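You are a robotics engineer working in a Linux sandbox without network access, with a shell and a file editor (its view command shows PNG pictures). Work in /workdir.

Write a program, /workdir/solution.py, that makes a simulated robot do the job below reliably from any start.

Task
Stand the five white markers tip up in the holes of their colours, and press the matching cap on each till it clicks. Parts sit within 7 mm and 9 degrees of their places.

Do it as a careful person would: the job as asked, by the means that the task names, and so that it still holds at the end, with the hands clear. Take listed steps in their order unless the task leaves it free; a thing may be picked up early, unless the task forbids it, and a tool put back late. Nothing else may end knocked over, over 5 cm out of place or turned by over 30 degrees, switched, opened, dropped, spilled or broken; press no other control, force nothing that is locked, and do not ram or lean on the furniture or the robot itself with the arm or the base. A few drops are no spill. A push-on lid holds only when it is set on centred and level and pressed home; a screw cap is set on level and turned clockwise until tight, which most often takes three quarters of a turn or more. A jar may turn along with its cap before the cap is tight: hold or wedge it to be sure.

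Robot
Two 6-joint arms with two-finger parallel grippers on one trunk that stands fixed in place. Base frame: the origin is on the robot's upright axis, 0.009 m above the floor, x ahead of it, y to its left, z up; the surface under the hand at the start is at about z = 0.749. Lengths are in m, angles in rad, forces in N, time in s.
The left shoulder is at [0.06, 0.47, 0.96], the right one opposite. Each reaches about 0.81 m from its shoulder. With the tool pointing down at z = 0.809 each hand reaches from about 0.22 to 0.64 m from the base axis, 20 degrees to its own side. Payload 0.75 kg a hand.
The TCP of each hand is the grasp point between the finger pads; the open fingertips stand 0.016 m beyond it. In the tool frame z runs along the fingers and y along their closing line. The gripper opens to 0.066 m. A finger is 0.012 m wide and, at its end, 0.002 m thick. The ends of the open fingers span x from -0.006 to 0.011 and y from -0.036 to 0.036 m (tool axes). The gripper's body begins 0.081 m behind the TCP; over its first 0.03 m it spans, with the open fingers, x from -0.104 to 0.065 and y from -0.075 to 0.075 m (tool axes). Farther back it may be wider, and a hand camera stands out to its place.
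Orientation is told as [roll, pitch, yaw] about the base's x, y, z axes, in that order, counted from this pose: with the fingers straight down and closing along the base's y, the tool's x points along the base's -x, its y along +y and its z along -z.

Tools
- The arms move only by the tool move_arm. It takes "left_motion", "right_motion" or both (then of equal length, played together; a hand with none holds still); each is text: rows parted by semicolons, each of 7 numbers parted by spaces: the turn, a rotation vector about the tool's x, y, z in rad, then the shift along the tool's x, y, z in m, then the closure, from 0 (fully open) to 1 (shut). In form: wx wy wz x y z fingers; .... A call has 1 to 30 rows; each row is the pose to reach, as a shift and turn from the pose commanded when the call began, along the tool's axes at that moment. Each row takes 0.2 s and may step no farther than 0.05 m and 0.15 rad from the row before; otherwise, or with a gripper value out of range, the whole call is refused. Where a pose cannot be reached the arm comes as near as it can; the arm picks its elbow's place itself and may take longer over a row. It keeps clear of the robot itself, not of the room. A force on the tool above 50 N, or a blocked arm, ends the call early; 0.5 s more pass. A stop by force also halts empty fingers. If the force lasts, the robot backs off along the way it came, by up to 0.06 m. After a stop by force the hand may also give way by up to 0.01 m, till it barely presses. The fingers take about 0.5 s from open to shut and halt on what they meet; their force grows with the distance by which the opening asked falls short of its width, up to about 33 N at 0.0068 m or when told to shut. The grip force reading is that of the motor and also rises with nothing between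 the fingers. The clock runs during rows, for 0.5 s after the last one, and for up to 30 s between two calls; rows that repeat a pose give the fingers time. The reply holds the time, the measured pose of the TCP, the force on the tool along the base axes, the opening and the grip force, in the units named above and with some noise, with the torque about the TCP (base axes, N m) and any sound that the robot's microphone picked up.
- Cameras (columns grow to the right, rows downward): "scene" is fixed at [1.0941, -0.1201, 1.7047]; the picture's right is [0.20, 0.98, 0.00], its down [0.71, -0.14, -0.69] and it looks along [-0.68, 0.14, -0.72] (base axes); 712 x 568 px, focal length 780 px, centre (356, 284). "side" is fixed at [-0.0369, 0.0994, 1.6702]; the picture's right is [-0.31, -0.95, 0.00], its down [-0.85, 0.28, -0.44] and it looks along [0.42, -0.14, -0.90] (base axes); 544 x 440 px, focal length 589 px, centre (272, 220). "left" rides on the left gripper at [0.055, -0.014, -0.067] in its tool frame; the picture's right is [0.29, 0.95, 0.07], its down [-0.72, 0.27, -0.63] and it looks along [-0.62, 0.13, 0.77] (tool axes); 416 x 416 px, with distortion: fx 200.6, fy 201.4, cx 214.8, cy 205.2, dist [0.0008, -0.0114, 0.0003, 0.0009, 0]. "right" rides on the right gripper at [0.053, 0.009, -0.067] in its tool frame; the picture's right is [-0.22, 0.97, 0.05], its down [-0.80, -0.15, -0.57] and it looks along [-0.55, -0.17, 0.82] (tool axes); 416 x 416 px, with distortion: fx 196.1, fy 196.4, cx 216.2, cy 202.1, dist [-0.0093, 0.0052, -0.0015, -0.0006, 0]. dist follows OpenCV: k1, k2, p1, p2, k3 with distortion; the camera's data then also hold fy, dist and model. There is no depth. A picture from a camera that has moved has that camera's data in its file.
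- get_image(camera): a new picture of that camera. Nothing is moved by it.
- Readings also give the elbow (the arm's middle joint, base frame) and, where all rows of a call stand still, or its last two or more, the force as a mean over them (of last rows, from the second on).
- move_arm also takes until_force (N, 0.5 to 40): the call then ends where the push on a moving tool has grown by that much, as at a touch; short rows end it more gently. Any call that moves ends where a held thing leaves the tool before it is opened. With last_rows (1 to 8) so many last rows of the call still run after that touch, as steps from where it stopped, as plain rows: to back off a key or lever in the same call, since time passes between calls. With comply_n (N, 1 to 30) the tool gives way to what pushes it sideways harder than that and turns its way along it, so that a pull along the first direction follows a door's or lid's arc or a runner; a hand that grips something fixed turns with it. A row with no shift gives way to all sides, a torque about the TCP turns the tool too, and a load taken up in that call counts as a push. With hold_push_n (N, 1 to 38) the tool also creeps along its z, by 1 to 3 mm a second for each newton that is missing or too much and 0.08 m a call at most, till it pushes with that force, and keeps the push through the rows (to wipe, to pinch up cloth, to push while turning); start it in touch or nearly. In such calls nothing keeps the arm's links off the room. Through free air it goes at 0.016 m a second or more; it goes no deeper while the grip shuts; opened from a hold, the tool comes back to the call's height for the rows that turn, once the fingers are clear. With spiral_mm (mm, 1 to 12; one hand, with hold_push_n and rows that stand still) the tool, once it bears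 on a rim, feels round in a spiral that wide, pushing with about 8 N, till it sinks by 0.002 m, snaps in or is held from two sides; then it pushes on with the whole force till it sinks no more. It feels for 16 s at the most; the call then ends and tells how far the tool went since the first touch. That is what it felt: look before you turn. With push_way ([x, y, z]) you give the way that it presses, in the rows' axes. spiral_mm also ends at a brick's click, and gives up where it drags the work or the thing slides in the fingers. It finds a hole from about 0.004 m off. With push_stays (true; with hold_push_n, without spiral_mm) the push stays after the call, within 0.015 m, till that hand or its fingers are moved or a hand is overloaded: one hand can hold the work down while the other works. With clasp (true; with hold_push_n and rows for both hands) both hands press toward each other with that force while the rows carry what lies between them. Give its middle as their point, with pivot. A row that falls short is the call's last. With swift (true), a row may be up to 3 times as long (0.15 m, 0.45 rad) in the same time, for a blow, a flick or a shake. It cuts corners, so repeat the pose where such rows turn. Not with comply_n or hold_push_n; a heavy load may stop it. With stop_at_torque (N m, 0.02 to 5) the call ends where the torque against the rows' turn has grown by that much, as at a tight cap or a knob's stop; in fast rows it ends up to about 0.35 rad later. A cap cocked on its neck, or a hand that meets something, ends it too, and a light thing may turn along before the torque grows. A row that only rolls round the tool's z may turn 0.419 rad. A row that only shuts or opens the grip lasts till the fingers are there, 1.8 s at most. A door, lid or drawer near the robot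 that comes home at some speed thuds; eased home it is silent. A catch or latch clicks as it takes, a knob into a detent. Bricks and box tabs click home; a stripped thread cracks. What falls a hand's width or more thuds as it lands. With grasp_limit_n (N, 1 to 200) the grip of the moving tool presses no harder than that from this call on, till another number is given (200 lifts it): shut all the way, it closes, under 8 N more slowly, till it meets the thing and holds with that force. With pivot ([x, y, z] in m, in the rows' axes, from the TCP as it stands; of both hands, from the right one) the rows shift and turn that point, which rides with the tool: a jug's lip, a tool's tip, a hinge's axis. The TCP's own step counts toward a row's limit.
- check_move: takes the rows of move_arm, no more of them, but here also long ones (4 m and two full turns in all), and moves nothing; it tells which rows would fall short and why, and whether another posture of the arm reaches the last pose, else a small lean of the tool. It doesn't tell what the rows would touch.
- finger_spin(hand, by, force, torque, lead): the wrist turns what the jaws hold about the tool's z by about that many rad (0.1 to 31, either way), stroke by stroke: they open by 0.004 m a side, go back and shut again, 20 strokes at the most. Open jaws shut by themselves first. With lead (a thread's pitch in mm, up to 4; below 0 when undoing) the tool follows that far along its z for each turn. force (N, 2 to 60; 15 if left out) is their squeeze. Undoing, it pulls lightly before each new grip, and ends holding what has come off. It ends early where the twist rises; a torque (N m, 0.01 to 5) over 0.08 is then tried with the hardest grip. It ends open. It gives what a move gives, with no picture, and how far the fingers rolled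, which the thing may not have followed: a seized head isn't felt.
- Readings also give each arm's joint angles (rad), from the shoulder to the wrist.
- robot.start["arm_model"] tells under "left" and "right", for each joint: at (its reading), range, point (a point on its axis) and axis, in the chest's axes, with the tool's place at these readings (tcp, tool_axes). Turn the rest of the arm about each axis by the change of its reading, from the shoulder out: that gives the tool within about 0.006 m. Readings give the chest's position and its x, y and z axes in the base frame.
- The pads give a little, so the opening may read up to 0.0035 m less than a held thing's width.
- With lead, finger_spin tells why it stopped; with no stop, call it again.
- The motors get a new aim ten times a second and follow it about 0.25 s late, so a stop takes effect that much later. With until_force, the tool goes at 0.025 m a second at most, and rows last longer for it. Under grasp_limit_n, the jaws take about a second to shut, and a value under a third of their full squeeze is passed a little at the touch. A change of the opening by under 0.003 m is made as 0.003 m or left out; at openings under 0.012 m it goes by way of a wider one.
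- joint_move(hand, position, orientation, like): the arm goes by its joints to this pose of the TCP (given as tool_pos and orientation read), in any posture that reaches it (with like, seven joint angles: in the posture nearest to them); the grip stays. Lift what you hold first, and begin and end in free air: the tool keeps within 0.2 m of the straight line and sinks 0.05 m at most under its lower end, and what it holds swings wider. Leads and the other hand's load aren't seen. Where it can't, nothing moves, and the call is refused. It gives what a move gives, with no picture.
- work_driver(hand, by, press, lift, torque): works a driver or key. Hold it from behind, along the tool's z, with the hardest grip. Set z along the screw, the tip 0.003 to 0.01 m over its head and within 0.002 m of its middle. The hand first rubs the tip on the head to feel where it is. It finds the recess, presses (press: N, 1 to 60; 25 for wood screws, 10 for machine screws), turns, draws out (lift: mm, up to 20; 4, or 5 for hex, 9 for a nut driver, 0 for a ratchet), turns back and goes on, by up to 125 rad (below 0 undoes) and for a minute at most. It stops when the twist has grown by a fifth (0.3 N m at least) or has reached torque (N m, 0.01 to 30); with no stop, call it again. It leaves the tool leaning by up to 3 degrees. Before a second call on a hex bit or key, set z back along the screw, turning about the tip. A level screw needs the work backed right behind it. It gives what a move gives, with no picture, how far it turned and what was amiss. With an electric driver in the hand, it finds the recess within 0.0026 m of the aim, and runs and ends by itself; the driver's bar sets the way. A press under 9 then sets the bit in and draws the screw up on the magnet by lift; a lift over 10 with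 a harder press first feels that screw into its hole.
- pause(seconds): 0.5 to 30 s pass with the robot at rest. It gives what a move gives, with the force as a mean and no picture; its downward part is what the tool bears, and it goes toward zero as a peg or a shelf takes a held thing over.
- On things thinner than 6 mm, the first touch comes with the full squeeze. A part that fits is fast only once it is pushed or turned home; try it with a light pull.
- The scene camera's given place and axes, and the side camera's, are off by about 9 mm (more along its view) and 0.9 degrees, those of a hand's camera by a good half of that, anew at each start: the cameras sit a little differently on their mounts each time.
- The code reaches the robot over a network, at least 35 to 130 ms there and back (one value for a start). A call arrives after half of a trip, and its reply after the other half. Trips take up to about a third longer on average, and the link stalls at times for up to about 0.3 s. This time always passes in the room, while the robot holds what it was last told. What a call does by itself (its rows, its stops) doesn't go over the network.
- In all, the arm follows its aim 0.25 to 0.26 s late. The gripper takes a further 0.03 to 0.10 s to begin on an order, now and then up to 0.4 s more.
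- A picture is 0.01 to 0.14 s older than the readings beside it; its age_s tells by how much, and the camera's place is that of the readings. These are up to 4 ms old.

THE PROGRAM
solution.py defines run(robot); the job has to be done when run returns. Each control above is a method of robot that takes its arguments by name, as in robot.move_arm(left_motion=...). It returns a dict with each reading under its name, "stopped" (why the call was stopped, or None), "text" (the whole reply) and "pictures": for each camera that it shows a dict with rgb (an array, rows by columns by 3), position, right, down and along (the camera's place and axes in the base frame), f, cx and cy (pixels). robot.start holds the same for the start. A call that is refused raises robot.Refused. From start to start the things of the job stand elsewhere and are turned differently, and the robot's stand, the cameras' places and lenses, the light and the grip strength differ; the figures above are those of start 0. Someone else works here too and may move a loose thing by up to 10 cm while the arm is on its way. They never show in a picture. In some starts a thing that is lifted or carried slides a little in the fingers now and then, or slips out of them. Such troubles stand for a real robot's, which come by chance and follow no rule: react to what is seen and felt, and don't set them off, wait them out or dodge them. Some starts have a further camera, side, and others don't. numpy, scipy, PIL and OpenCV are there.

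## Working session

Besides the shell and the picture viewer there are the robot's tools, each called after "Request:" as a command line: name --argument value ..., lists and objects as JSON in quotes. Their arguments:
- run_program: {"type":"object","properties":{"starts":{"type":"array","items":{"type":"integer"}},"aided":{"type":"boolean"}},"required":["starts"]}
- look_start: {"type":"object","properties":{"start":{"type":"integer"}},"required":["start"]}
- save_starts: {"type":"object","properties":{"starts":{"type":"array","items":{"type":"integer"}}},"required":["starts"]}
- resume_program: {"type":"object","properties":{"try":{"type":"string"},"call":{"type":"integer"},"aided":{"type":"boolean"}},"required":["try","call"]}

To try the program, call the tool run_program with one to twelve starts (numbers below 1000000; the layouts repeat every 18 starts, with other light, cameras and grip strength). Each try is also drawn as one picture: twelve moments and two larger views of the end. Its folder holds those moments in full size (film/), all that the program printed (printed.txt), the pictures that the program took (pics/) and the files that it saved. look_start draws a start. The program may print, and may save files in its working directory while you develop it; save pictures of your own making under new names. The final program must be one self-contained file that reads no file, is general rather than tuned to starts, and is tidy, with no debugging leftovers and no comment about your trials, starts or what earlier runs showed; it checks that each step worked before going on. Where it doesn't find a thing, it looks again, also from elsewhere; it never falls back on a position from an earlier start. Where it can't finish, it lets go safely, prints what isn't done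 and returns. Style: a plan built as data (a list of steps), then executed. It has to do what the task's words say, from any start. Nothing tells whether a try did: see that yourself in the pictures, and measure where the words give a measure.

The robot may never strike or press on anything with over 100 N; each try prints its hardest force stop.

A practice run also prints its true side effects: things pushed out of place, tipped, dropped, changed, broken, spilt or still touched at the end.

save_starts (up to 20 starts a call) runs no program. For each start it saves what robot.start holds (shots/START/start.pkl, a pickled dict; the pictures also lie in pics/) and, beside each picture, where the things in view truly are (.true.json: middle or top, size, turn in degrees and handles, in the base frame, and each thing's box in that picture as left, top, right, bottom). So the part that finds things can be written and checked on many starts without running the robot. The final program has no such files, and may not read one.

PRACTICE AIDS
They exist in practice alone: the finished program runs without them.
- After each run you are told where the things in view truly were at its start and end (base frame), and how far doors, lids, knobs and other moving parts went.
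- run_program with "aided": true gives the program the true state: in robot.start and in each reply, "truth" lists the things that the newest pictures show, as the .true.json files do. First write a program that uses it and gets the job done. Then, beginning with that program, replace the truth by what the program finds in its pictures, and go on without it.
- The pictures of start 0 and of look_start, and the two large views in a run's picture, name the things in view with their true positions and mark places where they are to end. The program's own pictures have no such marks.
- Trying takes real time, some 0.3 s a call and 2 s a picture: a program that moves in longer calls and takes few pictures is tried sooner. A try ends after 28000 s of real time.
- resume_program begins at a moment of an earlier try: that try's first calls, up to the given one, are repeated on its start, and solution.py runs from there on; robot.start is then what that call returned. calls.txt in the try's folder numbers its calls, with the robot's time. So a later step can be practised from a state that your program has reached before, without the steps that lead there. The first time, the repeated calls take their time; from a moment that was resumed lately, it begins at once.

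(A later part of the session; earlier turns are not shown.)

```bash
cd /workdir && cat src/e_arm.py src/f_hand.py src/g_world.py
```

```text
# ---------------------------------------------------------------- the arms

TOOL_DOWN = np.diag([-1.0, 1.0, -1.0])
UPPER_ARM, FOREARM, HAND = np.array([0.06, 0, 0.3]), 0.3, 0.1995
LOWEST = np.array([-2.5, -1.5, 0.66, -2.9, 0.33, -2.93])
HIGHEST = np.array([2.5, 1.15, 2.9, 2.9, 2.08, 2.93])
FRICTION = np.array([0.0016, 0.0125, 0.0055, 0.002, 0.003, 0.002])
SAG = np.array([0, 0.031, 0.024, 0.13, 0.06, 0])
COMPLIANCE = np.array([0.004, 0.004, 0.0035, 0.010, 0.0045, 0.03])
LINK_WEIGHTS = np.array([0.7, 0.8, 0.3])
WIDEST = 0.066
BRISK, STEADY, GENTLE, CREEPING = 0.03, 0.012, 0.006, 0.003


class Arm:
    """One arm. `joints` are as read, `aim` as commanded; `errors` lead from read to true poses.

    The errors are a twist of the arm's foot, an offset for each joint and a twist of the hand.
    The wrist always bends the same way, so no path between two postures meets its singularity.
    """

    spread = np.array([0.02] * 3 + [0.012] * 3 + [0.02, 0.02, 0.02, 0.06, 0.05, 0.05] + [0.006] * 3 + [0.0015] * 3)

    def __init__(self, robot, side):
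        mirror = 1 if side == 'right' else -1
        self.robot, self.side = robot, side
        self.shoulder = np.array([0.06, -0.47 * mirror, 0.96])
        self.rest = self.nominal_joints(frame(TOOL_DOWN, self.shoulder + (0.27, 0, 0.06)))
        self.errors = np.zeros(18)
        self.read(robot.start)
        self.opening = self.width
        self.way = np.zeros(6, int)
        self.leads = np.outer([0, 1, -1], FRICTION)
        self.aim = self.joints - self.sag(self.joints)
        self.mount = inverse(self.chain(self.joints)[0]) @ given_pose(robot.start['pictures'][side])
        self.camera_in_tool = self.mount
        self.load = self.hold = self.grasp = None
        self.clicked, self.refused = False, []

    def read(self, reply):
        axes = Rotation.from_euler('xyz', reply[f'{self.side}_orientation']).as_matrix() @ TOOL_DOWN
        self.joints = self.nominal_joints(frame(axes, reply[f'{self.side}_tool_pos']))
        self.width = reply[f'{self.side}_gripper_width']
        self.force = np.array(reply[f'{self.side}_contact_force'])

    def chain(self, joints):
        """The tool's nominal pose, with a point on each joint's axis and the axes."""
        turned = [np.eye(3)]
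        for angle, axis in zip(joints - (0, 0, np.pi / 2, 0, 0, 0), (Z, Y, Y, X, Y, X)):
            turned.append(turned[-1] @ rot(angle * axis))
        elbow = self.shoulder + turned[2] @ UPPER_ARM
        wrist = elbow + turned[3][:, 0] * FOREARM
        tool = frame(turned[6][:, ::-1] * (-1, 1, 1), wrist + turned[6][:, 0] * HAND)
        axes = [link[:, column] for link, column in zip(turned[1:], (2, 1, 1, 0, 1, 0))]
        return tool, np.array([self.shoulder, self.shoulder, elbow, wrist, wrist, wrist]), np.array(axes)

    def nominal_joints(self, tool):
        wrist = tool[:3, 3] - tool[:3, 2] * HAND - self.shoulder
        out, span, upper = norm(wrist[:2]), norm(wrist), norm(UPPER_ARM)
        rise = np.arctan2(wrist[2], out) + np.arccos(min((upper**2 + span**2 - FOREARM**2) / (2 * upper * span), 1))
        lean = np.arctan2(UPPER_ARM[2], UPPER_ARM[0]) - rise
        pitch = np.arctan2(upper * np.sin(rise) - wrist[2], out - upper * np.cos(rise))
        m = (rot(heading(wrist) * Z) @ rot(pitch * Y)).T @ (tool[:3, 2::-1] * (1, 1, -1))
        return np.array([heading(wrist), lean, pitch - lean + np.pi / 2, np.arctan2(m[1, 0], -m[2, 0]),
                         np.arccos(np.clip(m[0, 0], -1, 1)), np.arctan2(m[0, 1], m[0, 2])])

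    def foot(self, errors):
        return frame(at=self.shoulder) @ from_twist(errors[:6]) @ frame(at=-self.shoulder)

    def tool_at(self, joints, errors=None):
        errors = self.errors if errors is None else errors
        return self.foot(errors) @ self.chain(joints + errors[6:12])[0] @ from_twist(errors[12:])

    def camera(self, joints, errors):
        return self.tool_at(joints, errors) @ self.camera_in_tool

    @property
    def tool(self):
        return self.tool_at(self.joints)

    def joints_for(self, tool):
        """The readings at which the fingers truly have this pose."""
        nominal = inverse(self.foot(self.errors)) @ tool @ inverse(from_twist(self.errors[12:]))
        return self.nominal_joints(nominal) - self.errors[6:12]

    def room(self, joints):
        """How far the joints are from the ends of their useful ranges, and from postures that were refused."""
        return min([np.min([joints - LOWEST, HIGHEST - joints]),
                    *(abs(joints - posture).max() - 0.06 for posture in self.refused)])

    def sag(self, joints):
        tool, points, axes = self.chain(joints)
        masses = np.array([points[2], points[3], tool[:3, 3]])
        levers = (np.cross(masses - points[:, None], -Z) * axes[:, None]).sum(-1)
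        levers[3:, 0] = 0
        return SAG * (levers @ LINK_WEIGHTS)

    def give(self, joints, force):
        """How far beyond these joints to aim for the tool to push with this force."""
        tool, points, axes = self.chain(joints)
        return COMPLIANCE * (np.cross(axes, tool[:3, 3] - points) @ force)

    def play(self, aims, **options):
        """Send joint aims as rows, which count from the pose that was last commanded."""
        origin = inverse(self.chain(self.aim)[0])
        rows = [(*to_twist(origin @ self.chain(aim)[0]), np.clip(1 - self.opening / WIDEST, 0, 1)) for aim in aims]
        options[f'{self.side}_motion'] = '; '.join(' '.join(f'{value:.5f}' for value in row) for row in rows)
        reply = self.robot.move_arm(**options)
        self.read(reply)
        self.clicked |= bool(re.search(r'heard.*(click|snap)', reply['text']))
        trace_heard(reply)
        out_of_reach = 'out of reach' in reply['text']
        if out_of_reach:
            self.refused.append(aims[-1])
        if out_of_reach or reply['stopped']:
            self.aim = self.joints - self.sag(self.joints)
            raise StepFailed(f'the {self.side} arm fell short ({reply["stopped"] or "out of reach"})')
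        self.aim = aims[-1]

    def move(self, postures, pace):
        """Go through the postures, aiming beyond each by what weight and friction will take back."""
        aims = [self.aim]
        for last, posture in zip([self.joints, *postures], postures):
            moving = abs(posture - last) > 0.001 / len(postures)
            self.way[moving] = np.sign(posture - last)[moving]
            aims.append(posture - self.sag(posture) + self.leads[self.way, range(6)])
        aims = self.paced(aims, pace)
        for first in range(0, len(aims), 20):
            self.play(aims[first:first + 20])

    def learn(self):
        """After a move in free air, note by how much each joint's aim had to lead it."""
        usual = self.way * FRICTION
        lead = usual + np.clip(self.aim - self.joints + self.sag(self.joints) - usual, -0.014, 0.014)
        self.leads[self.way, range(6)] += 0.6 * (lead - self.leads[self.way, range(6)])
        return lead

    def swing(self, postures):
        self.move(postures, BRISK)
        self.aim = self.joints - self.sag(self.joints) + self.learn()

    def paced(self, aims, pace):
        """Aims along the same path, the tool going no more than `pace` metres from one to the next."""
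        fine = np.vstack([np.linspace(a, b, int(abs(b - a).max() / 0.1) + 2) for a, b in zip(aims, aims[1:])])
        tools = [self.chain(aim)[0] for aim in fine]
        twists = np.array([to_twist(inverse(a) @ b) for a, b in zip(tools, tools[1:])])
        gone = np.r_[0, np.cumsum(np.maximum(norm(twists[:, :3]) / 4.5, norm(twists[:, 3:])) + 1e-9)]
        stations = np.linspace(0, gone[-1], int(gone[-1] / pace) + 2)[1:]
        return np.array([np.interp(stations, gone, column) for column in fine.T]).T

    def glide(self, tool, pace=GENTLE):
        """Go toward a pose in a straight line. The arm is soft, so it stops short at what it meets."""
        start = self.tool
        twist = to_twist(inverse(start) @ tool)
        shares = np.linspace(0, 1, int(norm(twist[3:]) / 0.02) + 2)[1:]
        postures = [self.joints_for(start @ from_twist(twist * share)) for share in shares]
        if self.room(postures[-1]) < -0.07 or abs(np.diff([self.joints, *postures], axis=0)).max() > 1:
            raise StepFailed(f"a pose is out of the {self.side} arm's reach")
        self.move(postures, pace)

    def settle(self, tool, tolerance):
        """Glide to a pose in free air, and correct until the readings agree with it."""
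        for _ in range(7):
            self.glide(tool)
            self.learn()
            if norm(self.tool[:3, 3] - tool[:3, 3]) < tolerance:
                break

    def set_fingers(self, opening):
        if abs(opening - self.opening) > 0.001:
            self.opening = opening
            self.play([self.aim] * 2)
# ---------------------------------------------------------------- the shape of a hand

FINGER_OUTLINE = np.array([[-15.2, 3.5, -20], [-2.35, 0, 16], [7.25, 0, 16], [7.25, 2.3, 16], [14.6, 17.9, -20]]) / 1000
FINGER_ROOT = np.array([[19, 3, -38], [23, 3, -60], [23, 37, -60], [-31, 3, -63], [-31, 37, -63]]) / 1000
FLANK = frame(rot(-1.77 * Y), (0.0113, 0, -0.004))
FINGER_EDGES = ((0, 1, 14), (1, 2, 6), (3, 4, 14))

Piece = namedtuple('Piece', 'corners planes')


def piece(*boxes):
    """The convex hull of boxes, each given as ranges of x, y and z in millimetres."""
    corners = np.unique([corner for box in boxes for corner in itertools.product(*box)], axis=0) / 1000
    return Piece(corners, np.unique(ConvexHull(corners).equations.round(6), axis=0))


FINGER = piece(((-2.4, 7.3), (0, 2.3), (16,)), ((-15.2, 14.6), (0, 18), (-20,)), ((-24, 21), (0, 40), (-75,)))
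HAND_BODY = (
    piece(((-42, 42), (-78, 78), (-118, -73))),
    piece(((35, 77), (-30, 30), (-104, -57))),
    piece(((-110, -30), (-28, 28), (-148, -79))),
    piece(((-40, 40), (-40, 40), (-225, -110))),
)


def on_finger(points, side, opening):
    return (points + opening / 2 * Y) * (1, side, 1)


def seen_from(picture, pose):
    view = copy.copy(picture)
    view.pose = pose
    return view


def mask_fingers(picture, camera_in_tool, sides=(-1, 1)):
    """Mark the pixels of a hand's picture that its own fingers cover."""
    view, mask = seen_from(picture, camera_in_tool), np.zeros_like(picture.hidden)
    for side in sides:
        pixels = view.project(on_finger(np.vstack([FINGER_OUTLINE, FINGER_ROOT]), side, picture.opening))
        cv2.fillConvexPoly(mask, cv2.convexHull(pixels.round().astype(np.int32)), 1)
    picture.hidden = cv2.dilate(mask, np.ones((5, 5), np.uint8))


def locate_fingers(arm, pictures):
    """The camera's pose between the fingertips, which are all that stays dark in every picture."""
    brightness = np.percentile([picture.rgb.mean(2) for picture in pictures], 85, axis=0).astype(np.float32)
    twist, prior = np.zeros(6), 1 / np.array([0.005] * 3 + [0.005] * 3) ** 2
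    for reach in (30, 24, 16, 12, 8, 5, 3, 2, 2):
        view, rows = seen_from(pictures[0], arm.mount @ from_twist(twist)), []
        for side, (first, second, count) in itertools.product((-1, 1), FINGER_EDGES):
            corners = on_finger(FINGER_OUTLINE, side, view.opening)
            points = np.linspace(corners[first], corners[second], count + 2)[1:-1]
            pixels = view.project(points)
            normal = unit((pixels[-1] - pixels[0])[::-1] * (1, -1))
            normals = np.outer(np.sign((pixels - view.project(corners).mean(0)) @ normal), normal)
            values = sample(brightness, tracks(pixels, normals, reach))
            offsets, found = steepest_fall(-values, values < 0.35, values > 0.5)
            slopes = twist_slopes(carry(inverse(view.pose), points), view.slopes(points, normals) @ view.pose[:3, :3])
            rows.append(np.c_[slopes, offsets][found])
        rows = np.vstack(rows)
        weighted = rows * 2 * robust_weights(rows[:, 6:], reach)
        normal = weighted[:, :6].T @ weighted
        twist -= np.linalg.solve(normal[:, :6] + np.diag(prior), normal[:, 6] + twist * prior)
    if (abs(rows[:, 6]) < 1).sum() < 30:
        raise StepFailed(f'the {arm.side} fingertips were not found')
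    return arm.mount @ from_twist(twist)
# ---------------------------------------------------------------- what is known of the workplace

USUAL_TABLE = 0.757


class FixedCamera:
    spread = np.array([0.014] * 3 + [0.012] * 3)
    joints = None

    def __init__(self, data):
        self.mount, self.errors = given_pose(data), np.zeros(6)

    def camera(self, _, errors):
        return self.mount @ from_twist(errors)


class World:
    def __init__(self, robot):
        self.robot = robot
        self.arms = [Arm(robot, side) for side in ('left', 'right')]
        self.cameras = {arm.side: arm for arm in self.arms}
        self.fixed = [name for name in robot.start['pictures'] if name not in self.cameras]
        self.cameras.update({name: FixedCamera(robot.start['pictures'][name]) for name in self.fixed})
        self.whites = {name: [] for name in self.cameras}
        self.markers = {colour: Part('marker', colour) for colour in COLOURS}
        self.caps = {colour: Part('cap', colour) for colour in COLOURS}
        self.parts = [*self.markers.values(), *self.caps.values()]
        self.forget()

    def forget(self):
        """Go back to what is known without a survey."""
        self.insets = dict.fromkeys(self.cameras, EDGE_INSET)
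        self.table, self.scale = USUAL_TABLE, 1.0
        self.stand, self.bare, self.calibrated, self.paints = None, None, False, {}
        for camera in self.cameras.values():
            camera.errors = np.zeros(len(camera.spread))

    def hole(self, colour):
        return carry(self.stand.pose, self.stand.holes[colour] * self.scale)

    def look(self, name):
        data = self.robot.get_image(camera=name)['pictures'][name]
        picture, camera = Picture(name, data, self.table, self.whites[name]), self.cameras[name]
        if camera in self.arms:
            picture.joints = camera.joints = camera.nominal_joints(picture.pose @ inverse(camera.mount))
            picture.opening = camera.width
            mask_fingers(picture, camera.camera_in_tool)
        return self.correct(picture)

    def overview(self):
        return [self.look(name) for name in self.fixed]

    def correct(self, picture):
        camera = self.cameras[picture.camera]
        picture.pose, picture.inset = camera.camera(picture.joints, camera.errors), self.insets[picture.camera]
        return picture

    def calibrate(self, pictures):
        """Find stand and markers, and the errors of arms and cameras that make all pictures agree."""
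        found = [seen for picture in pictures for seen in sight_stand(picture, self.table, self.scale, NEAR_TABLE)]
        if not found:
            raise StepFailed('the stand was not found')
        self.stand = most_agreed(found).thing
        found = [seen._replace(thing=self.stand) for seen in found if seen.thing.order == self.stand.order]
        for picture in pictures:
            found += sight_parts(self.markers.values(), picture, self.table, self.scale, NEAR_TABLE)
        best = {(seen.picture, seen.thing): seen for seen in sorted(found, key=lambda seen: seen.quality)}
        things = list(dict.fromkeys(seen.thing for seen in found))
        for thing in things:
            pose = most_agreed([seen for seen in best.values() if seen.thing is thing]).pose
            thing.pose = self.resting(thing, pose)
        for reach in (400, 200, 100, 50, 25, 12, 6, 6):
            self.adjust(pictures, things, reach,
                        {key: landmark_misses(seen, seen.thing.pose, self.scale) for key, seen in best.items()})
        for reach in (5, 3, 2, 2, 2):
            edges = {(picture, thing): picture.edges(thing.patches, thing.pose, self.scale, reach)
                     for picture in pictures for thing in things}
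            self.adjust(pictures, things, reach, {key: value for key, value in edges.items() if value})
        for arm in self.arms:
            agreeing = [picture for (picture, thing), value in edges.items()
                        if picture.camera == arm.side and thing is self.stand and value and value.match > 0.6]
            trace('calibrated', arm.side, len(agreeing), self.table * 1e3, self.scale)
            if len(agreeing) < 4:
                raise StepFailed(f"the {arm.side} hand's pictures of the stand do not agree")
        self.calibrated = True

    def resting(self, thing, pose):
        """The nearest pose in which a thing rests flat on the table."""
        if thing is self.stand:
            axes, height = rot(heading(pose[:3, 0]) * Z), STAND_SIZE[2]
        else:
            axes, height = lying_pose(Z, pose[:3, 2], 0)[:3, :3], HALF_WIDTH
        return frame(axes, (*pose[:2, 3], self.table + height * self.scale))

    def adjust(self, pictures, things, reach, observed):
        """One least-squares step for table, scale, each camera's errors and inset, and the things."""
        sizes = [2] + [len(camera.spread) + 1 for camera in self.cameras.values()] + [3] * len(things)
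        ends = np.cumsum(sizes)
        block = dict(zip([*self.cameras, *things], map(slice, ends, ends[1:])))
        values, spread = np.zeros(ends[-1]), np.ones(ends[-1])
        values[:2], spread[:2] = (self.table - USUAL_TABLE, self.scale - 1), (0.01, 0.025)
        for name, camera in self.cameras.items():
            values[block[name]] = *camera.errors, self.insets[name] - EDGE_INSET
            spread[block[name]] = *camera.spread, 0.3
        normal, gradient = np.diag(1 / spread**2), values / spread**2
        motions = {picture: camera_motions(self.cameras[picture.camera], picture.joints) for picture in pictures}
        for (picture, thing), edges in observed.items():
            levers = edges.points - (*thing.pose[:2, 3], self.table)
            rows = np.zeros((len(levers), ends[-1]))
            rows[:, :2] = np.c_[edges.slopes[:, 2], (edges.slopes * levers).sum(1)]
            rows[:, block[thing]] = twist_slopes(levers, edges.slopes)[:, 2:5]
            rows[:, block[picture.camera]] = np.c_[-twist_slopes(edges.points, edges.slopes) @ motions[picture].T,
                                                   -edges.solid]
            weights = robust_weights(edges.misses, reach) ** 2
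            normal += rows.T * weights @ rows
            gradient += rows.T * weights @ edges.misses
        step = -np.linalg.solve(normal, gradient)
        self.table, self.scale = self.table + step[0], self.scale + step[1]
        for name, camera in self.cameras.items():
            camera.errors = camera.errors + step[block[name]][:-1]
            self.insets[name] += step[block[name]][-1]
        for thing in things:
            turn, x, y = step[block[thing]]
            thing.pose = self.resting(thing, frame(rot(turn * Z) @ thing.pose[:3, :3], thing.pose[:3, 3] + (x, y, 0)))
        for picture in pictures:
            self.correct(picture)


def camera_motions(camera, joints):
    """The twist, in the base frame, that a unit of each error gives to the camera."""
    back = inverse(camera.camera(joints, camera.errors))
    moved = np.array([camera.camera(joints, camera.errors + nudge) @ back for nudge in 1e-6 * np.eye(len(camera.errors))])
    return moved[:, (2, 0, 1, 0, 1, 2), (1, 2, 0, 3, 3, 3)] / 1e-6
```

```bash
cd /workdir && cat src/h_plan.py src/i_holds.py
```

```text
# ---------------------------------------------------------------- room to move

PLATFORM = np.array([-0.5, -0.7, 0]), np.array([0.17, 0.7, 0.84])
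PLATFORM_EDGE = PLATFORM[1] * (1, 0, 1) + np.outer(np.linspace(-0.2, 0.2, 41), Y)
VIEW_RAY = unit(np.array([-0.33, 0, 0.95]))
STAND_TOP = np.array([(x, y, 0) for x in np.linspace(-0.5, 0.5, 27) for y in np.linspace(-0.5, 0.5, 7)])


def spine(world, part, pose):
    """Balls (x, y, z, radius) that fill a part."""
    length = LENGTH[part.kind] * world.scale
    centres = carry(pose, np.outer(np.linspace(0.005, length - 0.005, int(length / 0.01) + 1), Z))
    return np.c_[centres, np.full(len(centres), 0.008)]


def pillars(world, colours):
    """Balls that cover the markers of these colours as they stand, loosely, in their holes."""
    return np.array([(*world.hole(colour) + height * Z, 0.008 + 0.03 * height - tapering * max(0, height - 0.055))
                     for colour in colours for height in np.linspace(0.005, 0.085, 9)
                     for tapering in [0.2 * (world.caps[colour].state in ASTRAY)]]).reshape(-1, 4)


def obstacles(world, without=(), standing=()):
    """Balls that cover the stand, the parts, and the markers of the `standing` colours as if they stood."""
    if not world.calibrated:
        return np.array([[0.45, 0, world.table, 0]])
    top = carry(world.stand.pose, STAND_TOP * STAND_SIZE * world.scale)
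    lying = [spine(world, part, part.pose) for part in world.parts if part.state == 'lying' and part not in without]
    colours = [colour for colour, marker in world.markers.items()
               if marker not in without and (marker.state == 'placed' or colour in standing)]
    return np.vstack([np.c_[top, np.zeros(len(top))], *lying, pillars(world, colours)])


def gap(shape, centres, radii):
    return ((centres @ shape.planes[:, :3].T + shape.planes[:, 3]).max(1) - radii).min()


def finger_gap(centres, radii, opening):
    return gap(FINGER, np.c_[centres[:, 0], abs(centres[:, 1]) - opening / 2, centres[:, 2]], radii)


def clearance(world, arm, joints, balls, opening):
    """The least distance from fingers, hand and forearm to the balls, and from the hand to the furniture."""
    tool = arm.tool_at(joints)
    centres, radii = carry(inverse(tool), balls[:, :3]), balls[:, 3]
    corners = carry(tool, np.vstack([shape.corners for shape in HAND_BODY]))
    nominal, (_, _, elbow, wrist, _, _), _ = arm.chain(joints)
    edge = carry(inverse(nominal), PLATFORM_EDGE + nominal[1, 3] * Y)
    return min(finger_gap(centres, radii, opening), finger_gap(edge, 0.007, opening),
               min(gap(shape, centres, radii) for shape in HAND_BODY) - 0.003,
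               min(gap(shape, edge, 0.005) for shape in HAND_BODY),
               (distance_to_segment(balls[:, :3], elbow, wrist) - radii).min() - 0.05,
               corners[:, 2].min() - world.table,
               distance_to_box(corners, *PLATFORM).min())


def headroom(world, arm, joints, balls):
    """The clearance of a travelling arm, whose fingertips and load have to keep off the table too."""
    tool = arm.tool_at(joints)
    own = np.array([[*tool[:3, 3], 0.02]])
    if arm.load:
        own = np.vstack([own, spine(world, arm.load, tool @ arm.grasp)])
    return min(clearance(world, arm, joints, balls, arm.width),
               (own[:, 2] - own[:, 3]).min() - world.table - 0.015,
               (norm(own[:, None, :3] - balls[:, :3]) - own[:, 3:] - balls[:, 3]).min())


def travel(world, arm, goal):
    """Swing to a posture, raising shoulder and elbow on the way as far as it takes to stay clear."""
    balls, shares = obstacles(world), np.linspace(0, 1, 31)
    straight = np.linspace(arm.joints, goal, len(shares))
    at_ends = [headroom(world, arm, joints, balls) - 0.003 for joints in (arm.joints, goal)]
    wanted = min(0.02 if world.calibrated else 0.07, *at_ends)
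    best, best_room = None, 0.002
    for height, elbow, steepness in [(0, 0, 1), *itertools.product((0.1, 0.2, 0.35, 0.5, 0.7), (0, 0.7, -0.5), (3, 12))]:
        hump = np.minimum(1, steepness * np.minimum(shares, 1 - shares))
        path = straight + np.outer(hump * height, (0, -1, elbow, 0, 0, 0))
        if min(arm.room(joints) for joints in path) < min(0, arm.room(path[0]), arm.room(goal)) - 1e-6:
            continue
        room = min(headroom(world, arm, joints, balls) for joints in (*path[1:-1], *(path[1:] + path[:-1]) / 2))
        if room > best_room or room >= wanted:
            best, best_room = path, room
        if room >= wanted:
            break
    if best is None:
        raise StepFailed(f'no free way for the {arm.side} arm')
    arm.swing(best[1:])


def park(world, arm):
    if abs(arm.joints - arm.rest).max() > 0.1:
        travel(world, arm, arm.rest)


def make_way_for(world, arm):
    for other in world.arms:
        if other is not arm:
            park(world, other)


def hand_axes(yaw, tilt, roll):
    """A hand pointing down with its camera side toward `yaw`, the fingers tilted toward that side."""
    return rot(yaw * Z) @ rot((np.pi + roll) * X) @ rot(tilt * Y)


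def viewpoints(world, arm, target, distance, tilts):
    """Postures in which the hand camera looks at the target."""
    balls, postures = obstacles(world), []
    for yaw, tilt, roll in itertools.product(np.radians(range(0, 360, 30)), tilts, (0, -0.35, 0.35)):
        axes = hand_axes(yaw, tilt, roll)
        joints = arm.joints_for(frame(axes, target - axes @ (VIEW_RAY * distance + arm.mount[:3, 3])))
        if arm.room(joints) > 0 and headroom(world, arm, joints, balls) > (0.025 if world.calibrated else 0.07):
            postures.append(joints)
    return postures


def most_telling(arm, postures, visited):
    """The posture whose picture would add most to what the visited ones tell of the arm's errors."""
    def information(joints):
        motions = camera_motions(arm, joints) * arm.spread[:, None]
        at_tool = motions[:, 3:] + np.cross(motions[:, :3], arm.tool_at(joints)[:3, 3])
        rows = np.c_[motions[:, :3] / 0.005, at_tool / 0.001]
        return rows @ rows.T

    known = sum(map(information, visited), np.eye(len(arm.spread)))
    return max(postures, key=lambda joints: np.linalg.slogdet(known + information(joints))[1]
               - 0.15 * abs(joints - arm.joints).max())
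# ---------------------------------------------------------------- ways to hold a part

Hold = namedtuple('Hold', 'at tilt roll turn opening')
LOOSE, NARROW, ENDWISE = 0.020, 0.024, 0.046
TIP_MIDDLE = np.array([0.0024, 0, 0.016])
TIP_GAP = 0.0005
HOVER, STAND_OFF = 0.06, 0.05
WORKING_HOLDS = {
    'marker': [Hold(0.052, 0.42, roll, 0, NARROW) for roll in (0, 0.1, -0.1)],
    'cap': [Hold(0.019, tilt, 0, 0, NARROW) for tilt in (0.42, 0.3, 0.15)],
}
MOVING_HOLDS = {
    'marker': [Hold(at, tilt, roll, turn, NARROW if abs(roll) < 0.3 else LOOSE)
               for at in (0.058, 0.035, 0.078) for tilt in (0, 0.35, -0.4)
               for roll in (0, 0.12, -0.12, 0.24, -0.24, 0.42, -0.42) for turn in (0, np.pi)],
    'cap': [Hold(0.017, tilt, roll, turn, NARROW) for tilt in (0, 0.35, -0.35, -0.7)
            for roll in (0, 0.2, -0.2) for turn in (0, np.pi)]
    + [Hold(0.017, tilt, 0, turn, ENDWISE) for tilt in (0, 0.35, -0.35, -0.7) for turn in (np.pi / 2, -np.pi / 2)],
}
HARDEST_PRESS = 40
EASY = 0.35


def pick_pose(world, pose, hold):
    """Where the tool takes a lying part, the fingertips just off the table."""
    axes = hand_axes(heading(-pose[:3, 2]) + hold.turn, hold.tilt, hold.roll)
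    lowest_corner = abs(axes[2, :2]) @ (0.0048, hold.opening / 2)
    beyond = (HALF_WIDTH * world.scale - TIP_GAP - lowest_corner) / -axes[2, 2]
    return frame(axes, carry(pose, hold.at * world.scale * Z) + axes @ (beyond * Z - TIP_MIDDLE))


def upright_pose(grasp, at, yaw, axis=Z):
    """Where the tool, pointing toward `yaw`, holds a part along `axis` with its lower end at `at`."""
    up = grasp[:3, 2]
    ahead = unit(Z - up * up[2])
    axes = rot(np.cross(Z, axis)) @ rot(yaw * Z) @ np.array([ahead, np.cross(up, ahead), up])
    return frame(axes, at - axes @ grasp[:3, 3])


def drawn_back(tool, distance):
    return shifted(tool, -distance * tool[:3, 2])


def ease(world, arm, tools, balls, opening, press=0):
    """1 where the arm passes these poses with room to spare, 0 or less where it cannot."""
    postures = np.array([arm.joints_for(tool) for tool in tools])
    room = min(arm.room(joints) for joints in (*postures, postures[0] + arm.give(postures[0], -press * Z)))
    if room <= 0 or np.ptp(postures, axis=0).max() > 1:
        return -1
    return min(1, room / 0.15, *(clearance(world, arm, joints, balls, opening) / 0.007 for joints in postures))


def ease_of_pick(world, arm, pose, hold, balls):
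    tool = pick_pose(world, pose, hold)
    return ease(world, arm, [shifted(tool, rise * Z) for rise in (0, HOVER / 2, HOVER)], balls, hold.opening)


def best_approach(world, arm, part, grasp, standing=()):
    """The ease and the yaw of the best way to bring a part, held like this, to its hole."""
    balls = obstacles(world, (part, world.markers[part.colour]), standing)
    heights = (-0.019, 0.01) if part.kind == 'marker' else (SHOULDER - HOLE_DEPTH, LENGTH['marker'] - HOLE_DEPTH + 0.01)
    options = []
    for turn in np.radians(range(0, 360, 10)):
        yaw = heading(world.stand.pose[:3, 1]) + turn
        tools = [upright_pose(grasp, world.hole(part.colour) + height * Z, yaw) for height in heights]
        tools += [drawn_back(tool, STAND_OFF) for tool in tools]
        worth = ease(world, arm, tools, balls, LOOSE, HARDEST_PRESS / 2 * (part.kind == 'cap'))
        options.append((worth * (1 - 0.3 * np.sin(turn) ** 2), yaw))
    return max(options)


def planned_grasp(world, hold):
    pose = lying_pose(Z, X, 0)
    return inverse(pick_pose(world, pose, hold)) @ pose


def working_options(world, part, standing=()):
    """For each arm and hold, the ease with which the part can then be brought to its hole."""
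    return {(arm, hold): 0.85 ** rank * best_approach(world, arm, part, planned_grasp(world, hold), standing)[0]
            for arm in world.arms for rank, hold in enumerate(WORKING_HOLDS[part.kind])}


def best_pick(world, options, pose, balls):
    """The ease, the arm and the hold of the best of these options for a part that lies at this pose."""
    rated = [(worth * ease_of_pick(world, arm, pose, hold, balls) if worth > 0 else -1, arm, hold)
             for (arm, hold), worth in options.items()]
    return max(rated, key=lambda option: option[0])


def free_places(world, part):
    """Poses on the bare table, clear of the other things, in which the part could lie. Near ones first."""
    others = obstacles(world, [part])[:, :2]
    length = LENGTH[part.kind] * world.scale
    middles = MAP_GRID[::12, ::12][world.bare[::12, ::12]]
    for middle in middles[np.argsort(norm(middles - carry(part.pose, length / 2 * Z)[:2]))]:
        for turn in np.radians([0, 45, -45, 90, -90, 135, -135, 180]):
            pose = lying_pose(np.r_[middle, world.table + HALF_WIDTH * world.scale], rot(turn * Z) @ part.pose[:3, 2], length)
            points = spine(world, part, pose)[:, :2]
            cells = np.clip((points - MAP_GRID[0, 0]) / MAP_CELL, 0, np.array(world.bare.shape) - 1).astype(int)
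            if world.bare[tuple(cells.T)].all() and norm(points[:, None] - others).min() > 0.036:
                yield pose


def ways_to_move(world, part, balls):
    """The best few ways in which each arm can lift a part just to move it, with the ease of each."""
    ways = [(ease_of_pick(world, arm, part.pose, hold, balls) * (1 - 2 * abs(hold.roll) - 0.2 * abs(hold.tilt))
             * (1 - 0.2 * abs(np.sin(hold.turn))), arm, hold) for arm in world.arms for hold in MOVING_HOLDS[part.kind]]
    ways = sorted((way for way in ways if way[0] > 0), key=lambda way: -way[0])
    return [way for arm in world.arms for way in [way for way in ways if way[1] is arm][:3]]


def plan_relocation(world, part, options, later_balls, least):
    """An arm, a hold and a new place for a part, from which one of the options is easier than `least`."""
    balls = obstacles(world, [part])
    ways = ways_to_move(world, part, balls)
    if not ways or max(options.values()) <= least:
        return None
    best, best_worth = None, 0
    for pose in itertools.islice(free_places(world, part), 2500):
        afterwards = best_pick(world, options, pose, later_balls)[0]
        for worth, arm, hold in ways if afterwards > least else ():
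            worth *= afterwards * ease_of_pick(world, arm, pose, hold._replace(roll=0), balls)
            if worth > best_worth:
                best, best_worth = (arm, hold, pose), worth
        if best_worth > 0.75 * max(way[0] for way in ways) * max(options.values()):
            break
    return best
```

```bash
cd /workdir && cat src/j_survey.py src/l_run.py
```

```text
# ---------------------------------------------------------------- looking for the parts

SPOT = np.array([(0, y, z) for y in (-0.003, 0, 0.003) for z in (-0.004, 0, 0.004)])
SURE = 16


def middle(part, pose):
    return carry(pose, LENGTH[part.kind] / 2 * Z)


def shade(world, points, pose, pictures):
    """The colour that the pictures show at these points of a part."""
    points = carry(pose, points.reshape(-1, 3) * world.scale)
    return np.median(np.vstack([sample(picture.rgb, picture.project(points)) for picture in pictures]), 0) + 1e-3


def confirming(world, thing, pose, pictures):
    return [picture for picture in pictures if (match(thing.patches, pose, world.scale, picture) or 0) > 0.6]


def likeness(world, part, pose, pictures):
    """How surely the thing at this pose is the part, and no look-alike such as another pen's end."""
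    matches = sorted(value for picture in pictures
                     if (value := match(part.patches, pose, world.scale, picture)) is not None)
    pictures = confirming(world, part, pose, pictures)
    if not pictures:
        return 0
    paint = shade(world, part.landmarks[:, None] + SPOT, pose, pictures)
    wanted = world.paints.get(part.colour, paint)
    beyond_ends = np.array([[shade(world, SPOT + (0, side, end), pose, pictures).max() for side in (0, -0.016, 0.016)]
                            for end in (-0.018, LENGTH[part.kind] + 0.018)])
    dark_barrel = (beyond_ends[:, 1:].min(1) - beyond_ends[:, 0]).max()
    apart = min(norm(thing.pose[:2, 3] - pose[:2, 3]) for thing in (world.stand, *world.parts) if thing.pose is not None)
    taken = any(norm(carry(other.pose, other.landmarks) - middle(part, pose)).min() < 0.012
                for other in world.parts if other.state == 'lying' and other is not part)
    doubts = (2 * norm(paint / paint.sum() - wanted / wanted.sum()), 0.2 * abs(np.log(paint.sum() / wanted.sum())),
              max(0, dark_barrel - 0.3), 1.5 * max(0, apart - 0.15), 0.25 * taken)
    return np.mean(matches[len(matches) // 2:]) - sum(doubts)


def reversed_cap(world, pose):
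    return pose @ frame(rot(np.pi * X), LENGTH['cap'] * world.scale * Z)


def misfit(world, part, pose, picture):
    edges = picture.edges(part.patches, refit(world, part, pose, [picture], (3, 2, 2)), world.scale, 2)
    return np.minimum((edges.misses - np.median(edges.misses)) ** 2, 1).sum() if edges and edges.match else 0


def hollowness(end, picture):
    """Above 0 where a picture shows a dark opening in this end of a cap, below 0 where it shows none."""
    sight = picture.eye - end[:3, 3]
    facing = -unit(sight) @ end[:3, 2]
    size = facing * 0.011 * picture.lens[0, 0] / norm(sight)
    if facing < 0.47 or size < 3 or not picture.shows(picture.project(carry(end, np.outer((-0.004, 0.02), Z)))).all():
        return 0
    up = unit(unit(sight) + facing * end[:3, 2])
    face, wall = (sample(picture.rgb, picture.project(points)).min(1) + 0.005
                  for points in (end[:3, 3] + np.outer(np.linspace(-0.002, 0.005, 11), up),
                                 carry(end, SPOT + 0.015 * Z) + HALF_WIDTH * up))
    return 12 * min(size / 6, 1) ** 2 * np.clip(2.5 * np.log(0.4 * np.median(wall) / face.min()), -1, 1.5)


def weigh_ends(world, cap, pictures):
    """Add up what speaks for either end being the mouth, which is hollow and not tapered. Put the origin there."""
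    for picture, (sign, end) in itertools.product(pictures, ((1, cap.pose), (-1, reversed_cap(world, cap.pose)))):
        cap.certainty += sign * (hollowness(end, picture) - misfit(world, cap, end, picture))
    trace('ends', cap.name, cap.certainty)
    if cap.certainty < 0:
        cap.pose = reversed_cap(world, cap.pose)
    cap.certainty = min(abs(cap.certainty), 2 * SURE)


def whereabouts(world, parts, pictures):
    """The poses of those of the parts that calibrated pictures show lying."""
    sightings = [seen for picture in pictures for seen in sight_parts(parts, picture, world.table, world.scale, ON_TABLE)]
    found = {}
    for part in parts:
        places = []
        for seen in sorted((seen for seen in sightings if seen.thing is part), key=lambda seen: -seen.quality):
            if all(norm(carry(seen.pose, part.landmarks) - carry(pose, part.landmarks)).max() > 0.008 for pose in places):
                places.append(seen.pose)
        places = [refit(world, part, pose, pictures, (3, 2, 2)) for pose in places[:6]]
        scores = [likeness(world, part, pose, pictures) for pose in places]
        trace('identify', part.name, scores)
        if max(scores, default=0) > 0.55:
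            found[part] = places[np.argmax(scores)]
    return found


def identify(world, parts, pictures):
    """Note where these lost parts lie, and which way round, as far as the pictures show it."""
    for part, pose in whereabouts(world, parts, pictures).items():
        part.pose, part.state, part.certainty = pose, 'lying', 0
        views = confirming(world, part, pose, pictures)
        world.paints.setdefault(part.colour, shade(world, part.landmarks[:, None] + SPOT, pose, views))
        if part.kind == 'cap':
            weigh_ends(world, part, views)


def refit(world, part, pose, pictures, reaches):
    pivot = frame(pose[:3, :3], carry(pose, part.landmarks * world.scale).mean(0))
    return fit_pose(part.patches, pose, world.scale, pictures, pivot, (0.3, 0.03, 0.01, 0.0015, 0.01, 0.01), reaches)


def bare_table(world, pictures):
    """A map of where a part may be laid down: on the pale table, or on the dark mat beyond the parts."""
    points, balls = np.dstack([MAP_GRID, np.full(MAP_GRID.shape[:2], world.table)]), obstacles(world)
    beyond = MAP_GRID[..., 0] > balls[:, 0].min() + 0.1
    votes = 0
    for picture in pictures:
        pixels = picture.project(points)
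        steep = unit(picture.eye - points)[..., 2] > 0.5
        votes += (picture.shows(pixels) & steep) * ((sample(picture.greys, pixels) + beyond >= 2) - 0.45)
    plain, among = (votes > 0).astype(np.uint8), np.zeros(votes.shape, np.uint8)
    cells = ((balls[:, 1::-1] - MAP_GRID[0, 0, ::-1]) / MAP_CELL).astype(np.int32)
    for cell in cells:
        cv2.circle(plain, cell.tolist(), int(0.016 / MAP_CELL), 1, -1)
    around = np.vstack([cells + np.int32(step) for step in ((-40, 0), (40, 0), (-40, 60), (40, 60))])
    cv2.fillConvexPoly(among, cv2.convexHull(around), 1)
    return (cv2.distanceTransform(cv2.medianBlur(plain, 5), cv2.DIST_L2, 3) * MAP_CELL > 0.022) & (among > 0)


def check_stand(world, pictures):
    """See that the stand is still in its place, and follow it if it is not."""
    stand = world.stand
    pose = fit_pose(stand.patches, stand.pose, world.scale, pictures, stand.pose, UPRIGHT)
    if max(match(stand.patches, pose, world.scale, picture) or 0 for picture in pictures) < 0.4:
        found = [seen for picture in pictures for seen in sight_stand(picture, world.table, world.scale, UPRIGHT)]
        pose = most_agreed(found).pose if found else stand.pose
    trace('stand', (pose[:3, 3] - stand.pose[:3, 3]) * 1e3, [match(stand.patches, pose, world.scale, p) for p in pictures])
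    stand.pose = world.resting(stand, pose)


def look_from(world, arm, joints):
    make_way_for(world, arm)
    arm.set_fingers(WIDEST)
    travel(world, arm, joints)
    return world.look(arm.side)


def find_mouth(world, cap):
    """Look at the ends of a lying cap from low down until it is sure which of them is open."""
    centre, balls, views = middle(cap, cap.pose), obstacles(world, [cap]), []
    for arm in world.arms:
        for joints in viewpoints(world, arm, centre, 0.2, (-0.8, -0.55, -0.3, 0)):
            eye = arm.camera(joints, arm.errors)[:3, 3]
            if (distance_to_segment(balls[:, :3], centre, eye) - balls[:, 3]).min() > 0.015:
                views.append((abs(unit(eye - centre) @ cap.pose[:3, 2]), arm, joints))
    for _ in range(4):
        if cap.certainty >= SURE or not views:
            break
        _, arm, joints = max(views, key=lambda view: view[0])
        views = [view for view in views if view[1] is not arm or abs(view[2] - joints).max() > 0.4]
        picture = look_from(world, arm, joints)
        pose = refit(world, cap, cap.pose, [picture], (8, 4, 2, 2))
        draw(picture, cap, pose, world)
        if confirming(world, cap, pose, [picture]):
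            cap.pose = pose
            weigh_ends(world, cap, [picture])


def search(world, part):
    """Look for a part that is not where it was: by the fixed cameras, then from more and more places."""
    make_way_for(world, None)
    pictures = world.overview()
    check_stand(world, pictures)
    part.pose, part.state = whereabouts(world, [part], pictures).get(part, part.pose), 'lost'
    targets = [] if part.pose is None else [middle(part, part.pose)]
    targets += [*carry(world.stand.pose, np.outer((-0.08, 0.08), Y))]
    targets += [spot for arm in world.arms for spot in table_spots(world, arm)]
    for target in targets:
        views = [(arm.room(joints), arm, joints) for arm in world.arms
                 for joints in viewpoints(world, arm, np.r_[target[:2], world.table], 0.25, (0, 0.3))]
        if views:
            pictures.append(look_from(world, *max(views, key=lambda view: view[0])[1:]))
            identify(world, [part], pictures)
        if part.state == 'lying':
            return
    raise StepFailed(f'the {part.name} was not found')


def keep_track(world):
    """Look over the table, and go to see any part that seems to lie somewhere else by now."""
    pictures = world.overview()
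    check_stand(world, pictures)
    unseen = [part for part in world.parts if part.state == 'lying' and not confirming(world, part, part.pose, pictures)]
    for part, pose in whereabouts(world, unseen, pictures).items():
        trace('moved', part.name, (middle(part, pose) - middle(part, part.pose)) * 1e3)
        if 0.01 < norm(middle(part, pose) - middle(part, part.pose)) < 0.15:
            search(world, part)


# ---------------------------------------------------------------- the survey

def table_spots(world, arm):
    return [np.array([0.38, share * arm.shoulder[1], world.table]) for share in (0.7, 0.3, -0.1)]


def tour(world, arm, targets, tilts, pictures):
    """Take a picture of each target that the arm can look at, each from a new side."""
    for target in targets:
        visited = [picture.joints for picture in pictures if picture.camera == arm.side]
        postures = [joints for joints in viewpoints(world, arm, target, 0.25, tilts)
                    if all(abs(joints - other).max() > 0.2 for other in visited)]
        if postures:
            travel(world, arm, most_telling(arm, postures, visited))
            pictures.append(world.look(arm.side))


def survey(world):
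    """Look over the table with both hands, to calibrate the robot and to find all things."""
    world.forget()
    for arm in world.arms:
        arm.set_fingers(WIDEST)
        park(world, arm)
    pictures = world.overview()
    for arm in world.arms:
        first = len(pictures)
        tour(world, arm, table_spots(world, arm), (-0.1, 0.3), pictures)
        stands = [seen for picture in pictures for seen in sight_stand(picture, world.table, world.scale, NEAR_TABLE)]
        tour(world, arm, [most_agreed(stands).pose[:3, 3]] * 7 if stands else [], (-0.6, -0.15, 0.3), pictures)
        tour(world, arm, table_spots(world, arm)[::-1], (-0.1, 0.3), pictures)
        park(world, arm)
        arm.camera_in_tool = locate_fingers(arm, pictures[first:])
        for picture in pictures[first:]:
            mask_fingers(picture, arm.camera_in_tool)
    world.calibrate(pictures)
    for parts in (world.markers, world.caps):
        identify(world, parts.values(), pictures)
    world.bare = bare_table(world, pictures)
# ---------------------------------------------------------------- the plan

# A step is due once or, if it names states, whenever its part is in one of them.
Step = namedtuple('Step', 'stage task action parts due')
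MOST_TRIES = 6


def build_plan(world):
    """The job as a list of steps; the holes that are hardest to get at between other markers come first."""
    colours = sorted(COLOURS, key=lambda colour: max(working_options(world, world.markers[colour], COLOURS).values()))
    markers, caps = ([parts[colour] for colour in colours] for parts in (world.markers, world.caps))
    plan = [Step(1, f'keep the {part.name} within reach', keep_in_reach, (part,), ()) for part in markers[1:] + caps]
    plan += [Step(2, f'stand the {marker.name} in its hole', stand_marker, (marker,), ASTRAY) for marker in markers]
    for cap in caps:
        plan += [Step(3, f'put the {cap.name} on', put_cap_on, (cap,), ASTRAY),
                 Step(3, f'press the {cap.name} till it clicks', press_cap, (cap,), ('placed',))]
    return plan


def attempt(world, task, action, *parts):
    try:
        action(world, *parts)
    except (StepFailed, world.robot.Refused) as trouble:
        print(f'Trying to {task}: {trouble}.')
        trace('FAILED', task, trouble)
        return False
    return True


def execute(world, plan):
    """Work through the stages in order. A step that fails twice waits for the rest of its stage."""
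    tries, passed = Counter(), set()
    while due := [step for step in plan if tries[step] < MOST_TRIES
                  and (step.parts[0].state in step.due if step.due else step not in passed)]:
        step = min(due, key=lambda step: (step.stage, tries[step] // 2))
        tries[step] += 1
        trace('STEP', step.task)
        if attempt(world, step.task, step.action, *step.parts):
            passed.add(step)
        elif not any(attempt(world, 'get the hands free', recover) for _ in range(3)):
            break


def clear_hand(world, arm):
    """Set down what the hand still holds, right below it, and bring the arm to rest."""
    if arm.load:
        balls = spine(world, arm.load, arm.tool @ arm.grasp)
        lift = (balls[:, 2] - balls[:, 3]).min() - world.table
        try:
            arm.glide(shifted(arm.tool, -lift * Z))
        finally:
            let_go(arm, NARROW, 'lost')
    withdraw(world, arm)
    park(world, arm)


def run(robot):
    world = World(robot)
    execute(world, [Step(0, 'survey the table', survey, (), ())])
    if world.calibrated:
        execute(world, build_plan(world))
    for arm in world.arms:
        attempt(world, f'take the {arm.side} hand clear', clear_hand, arm)
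    left = [part.name for part in world.parts if part.state != ('home' if part.kind == 'cap' else 'placed')]
    print(f'Not in place: {", ".join(left)}.' if left else 'All five markers stand in their holes, capped.')
```

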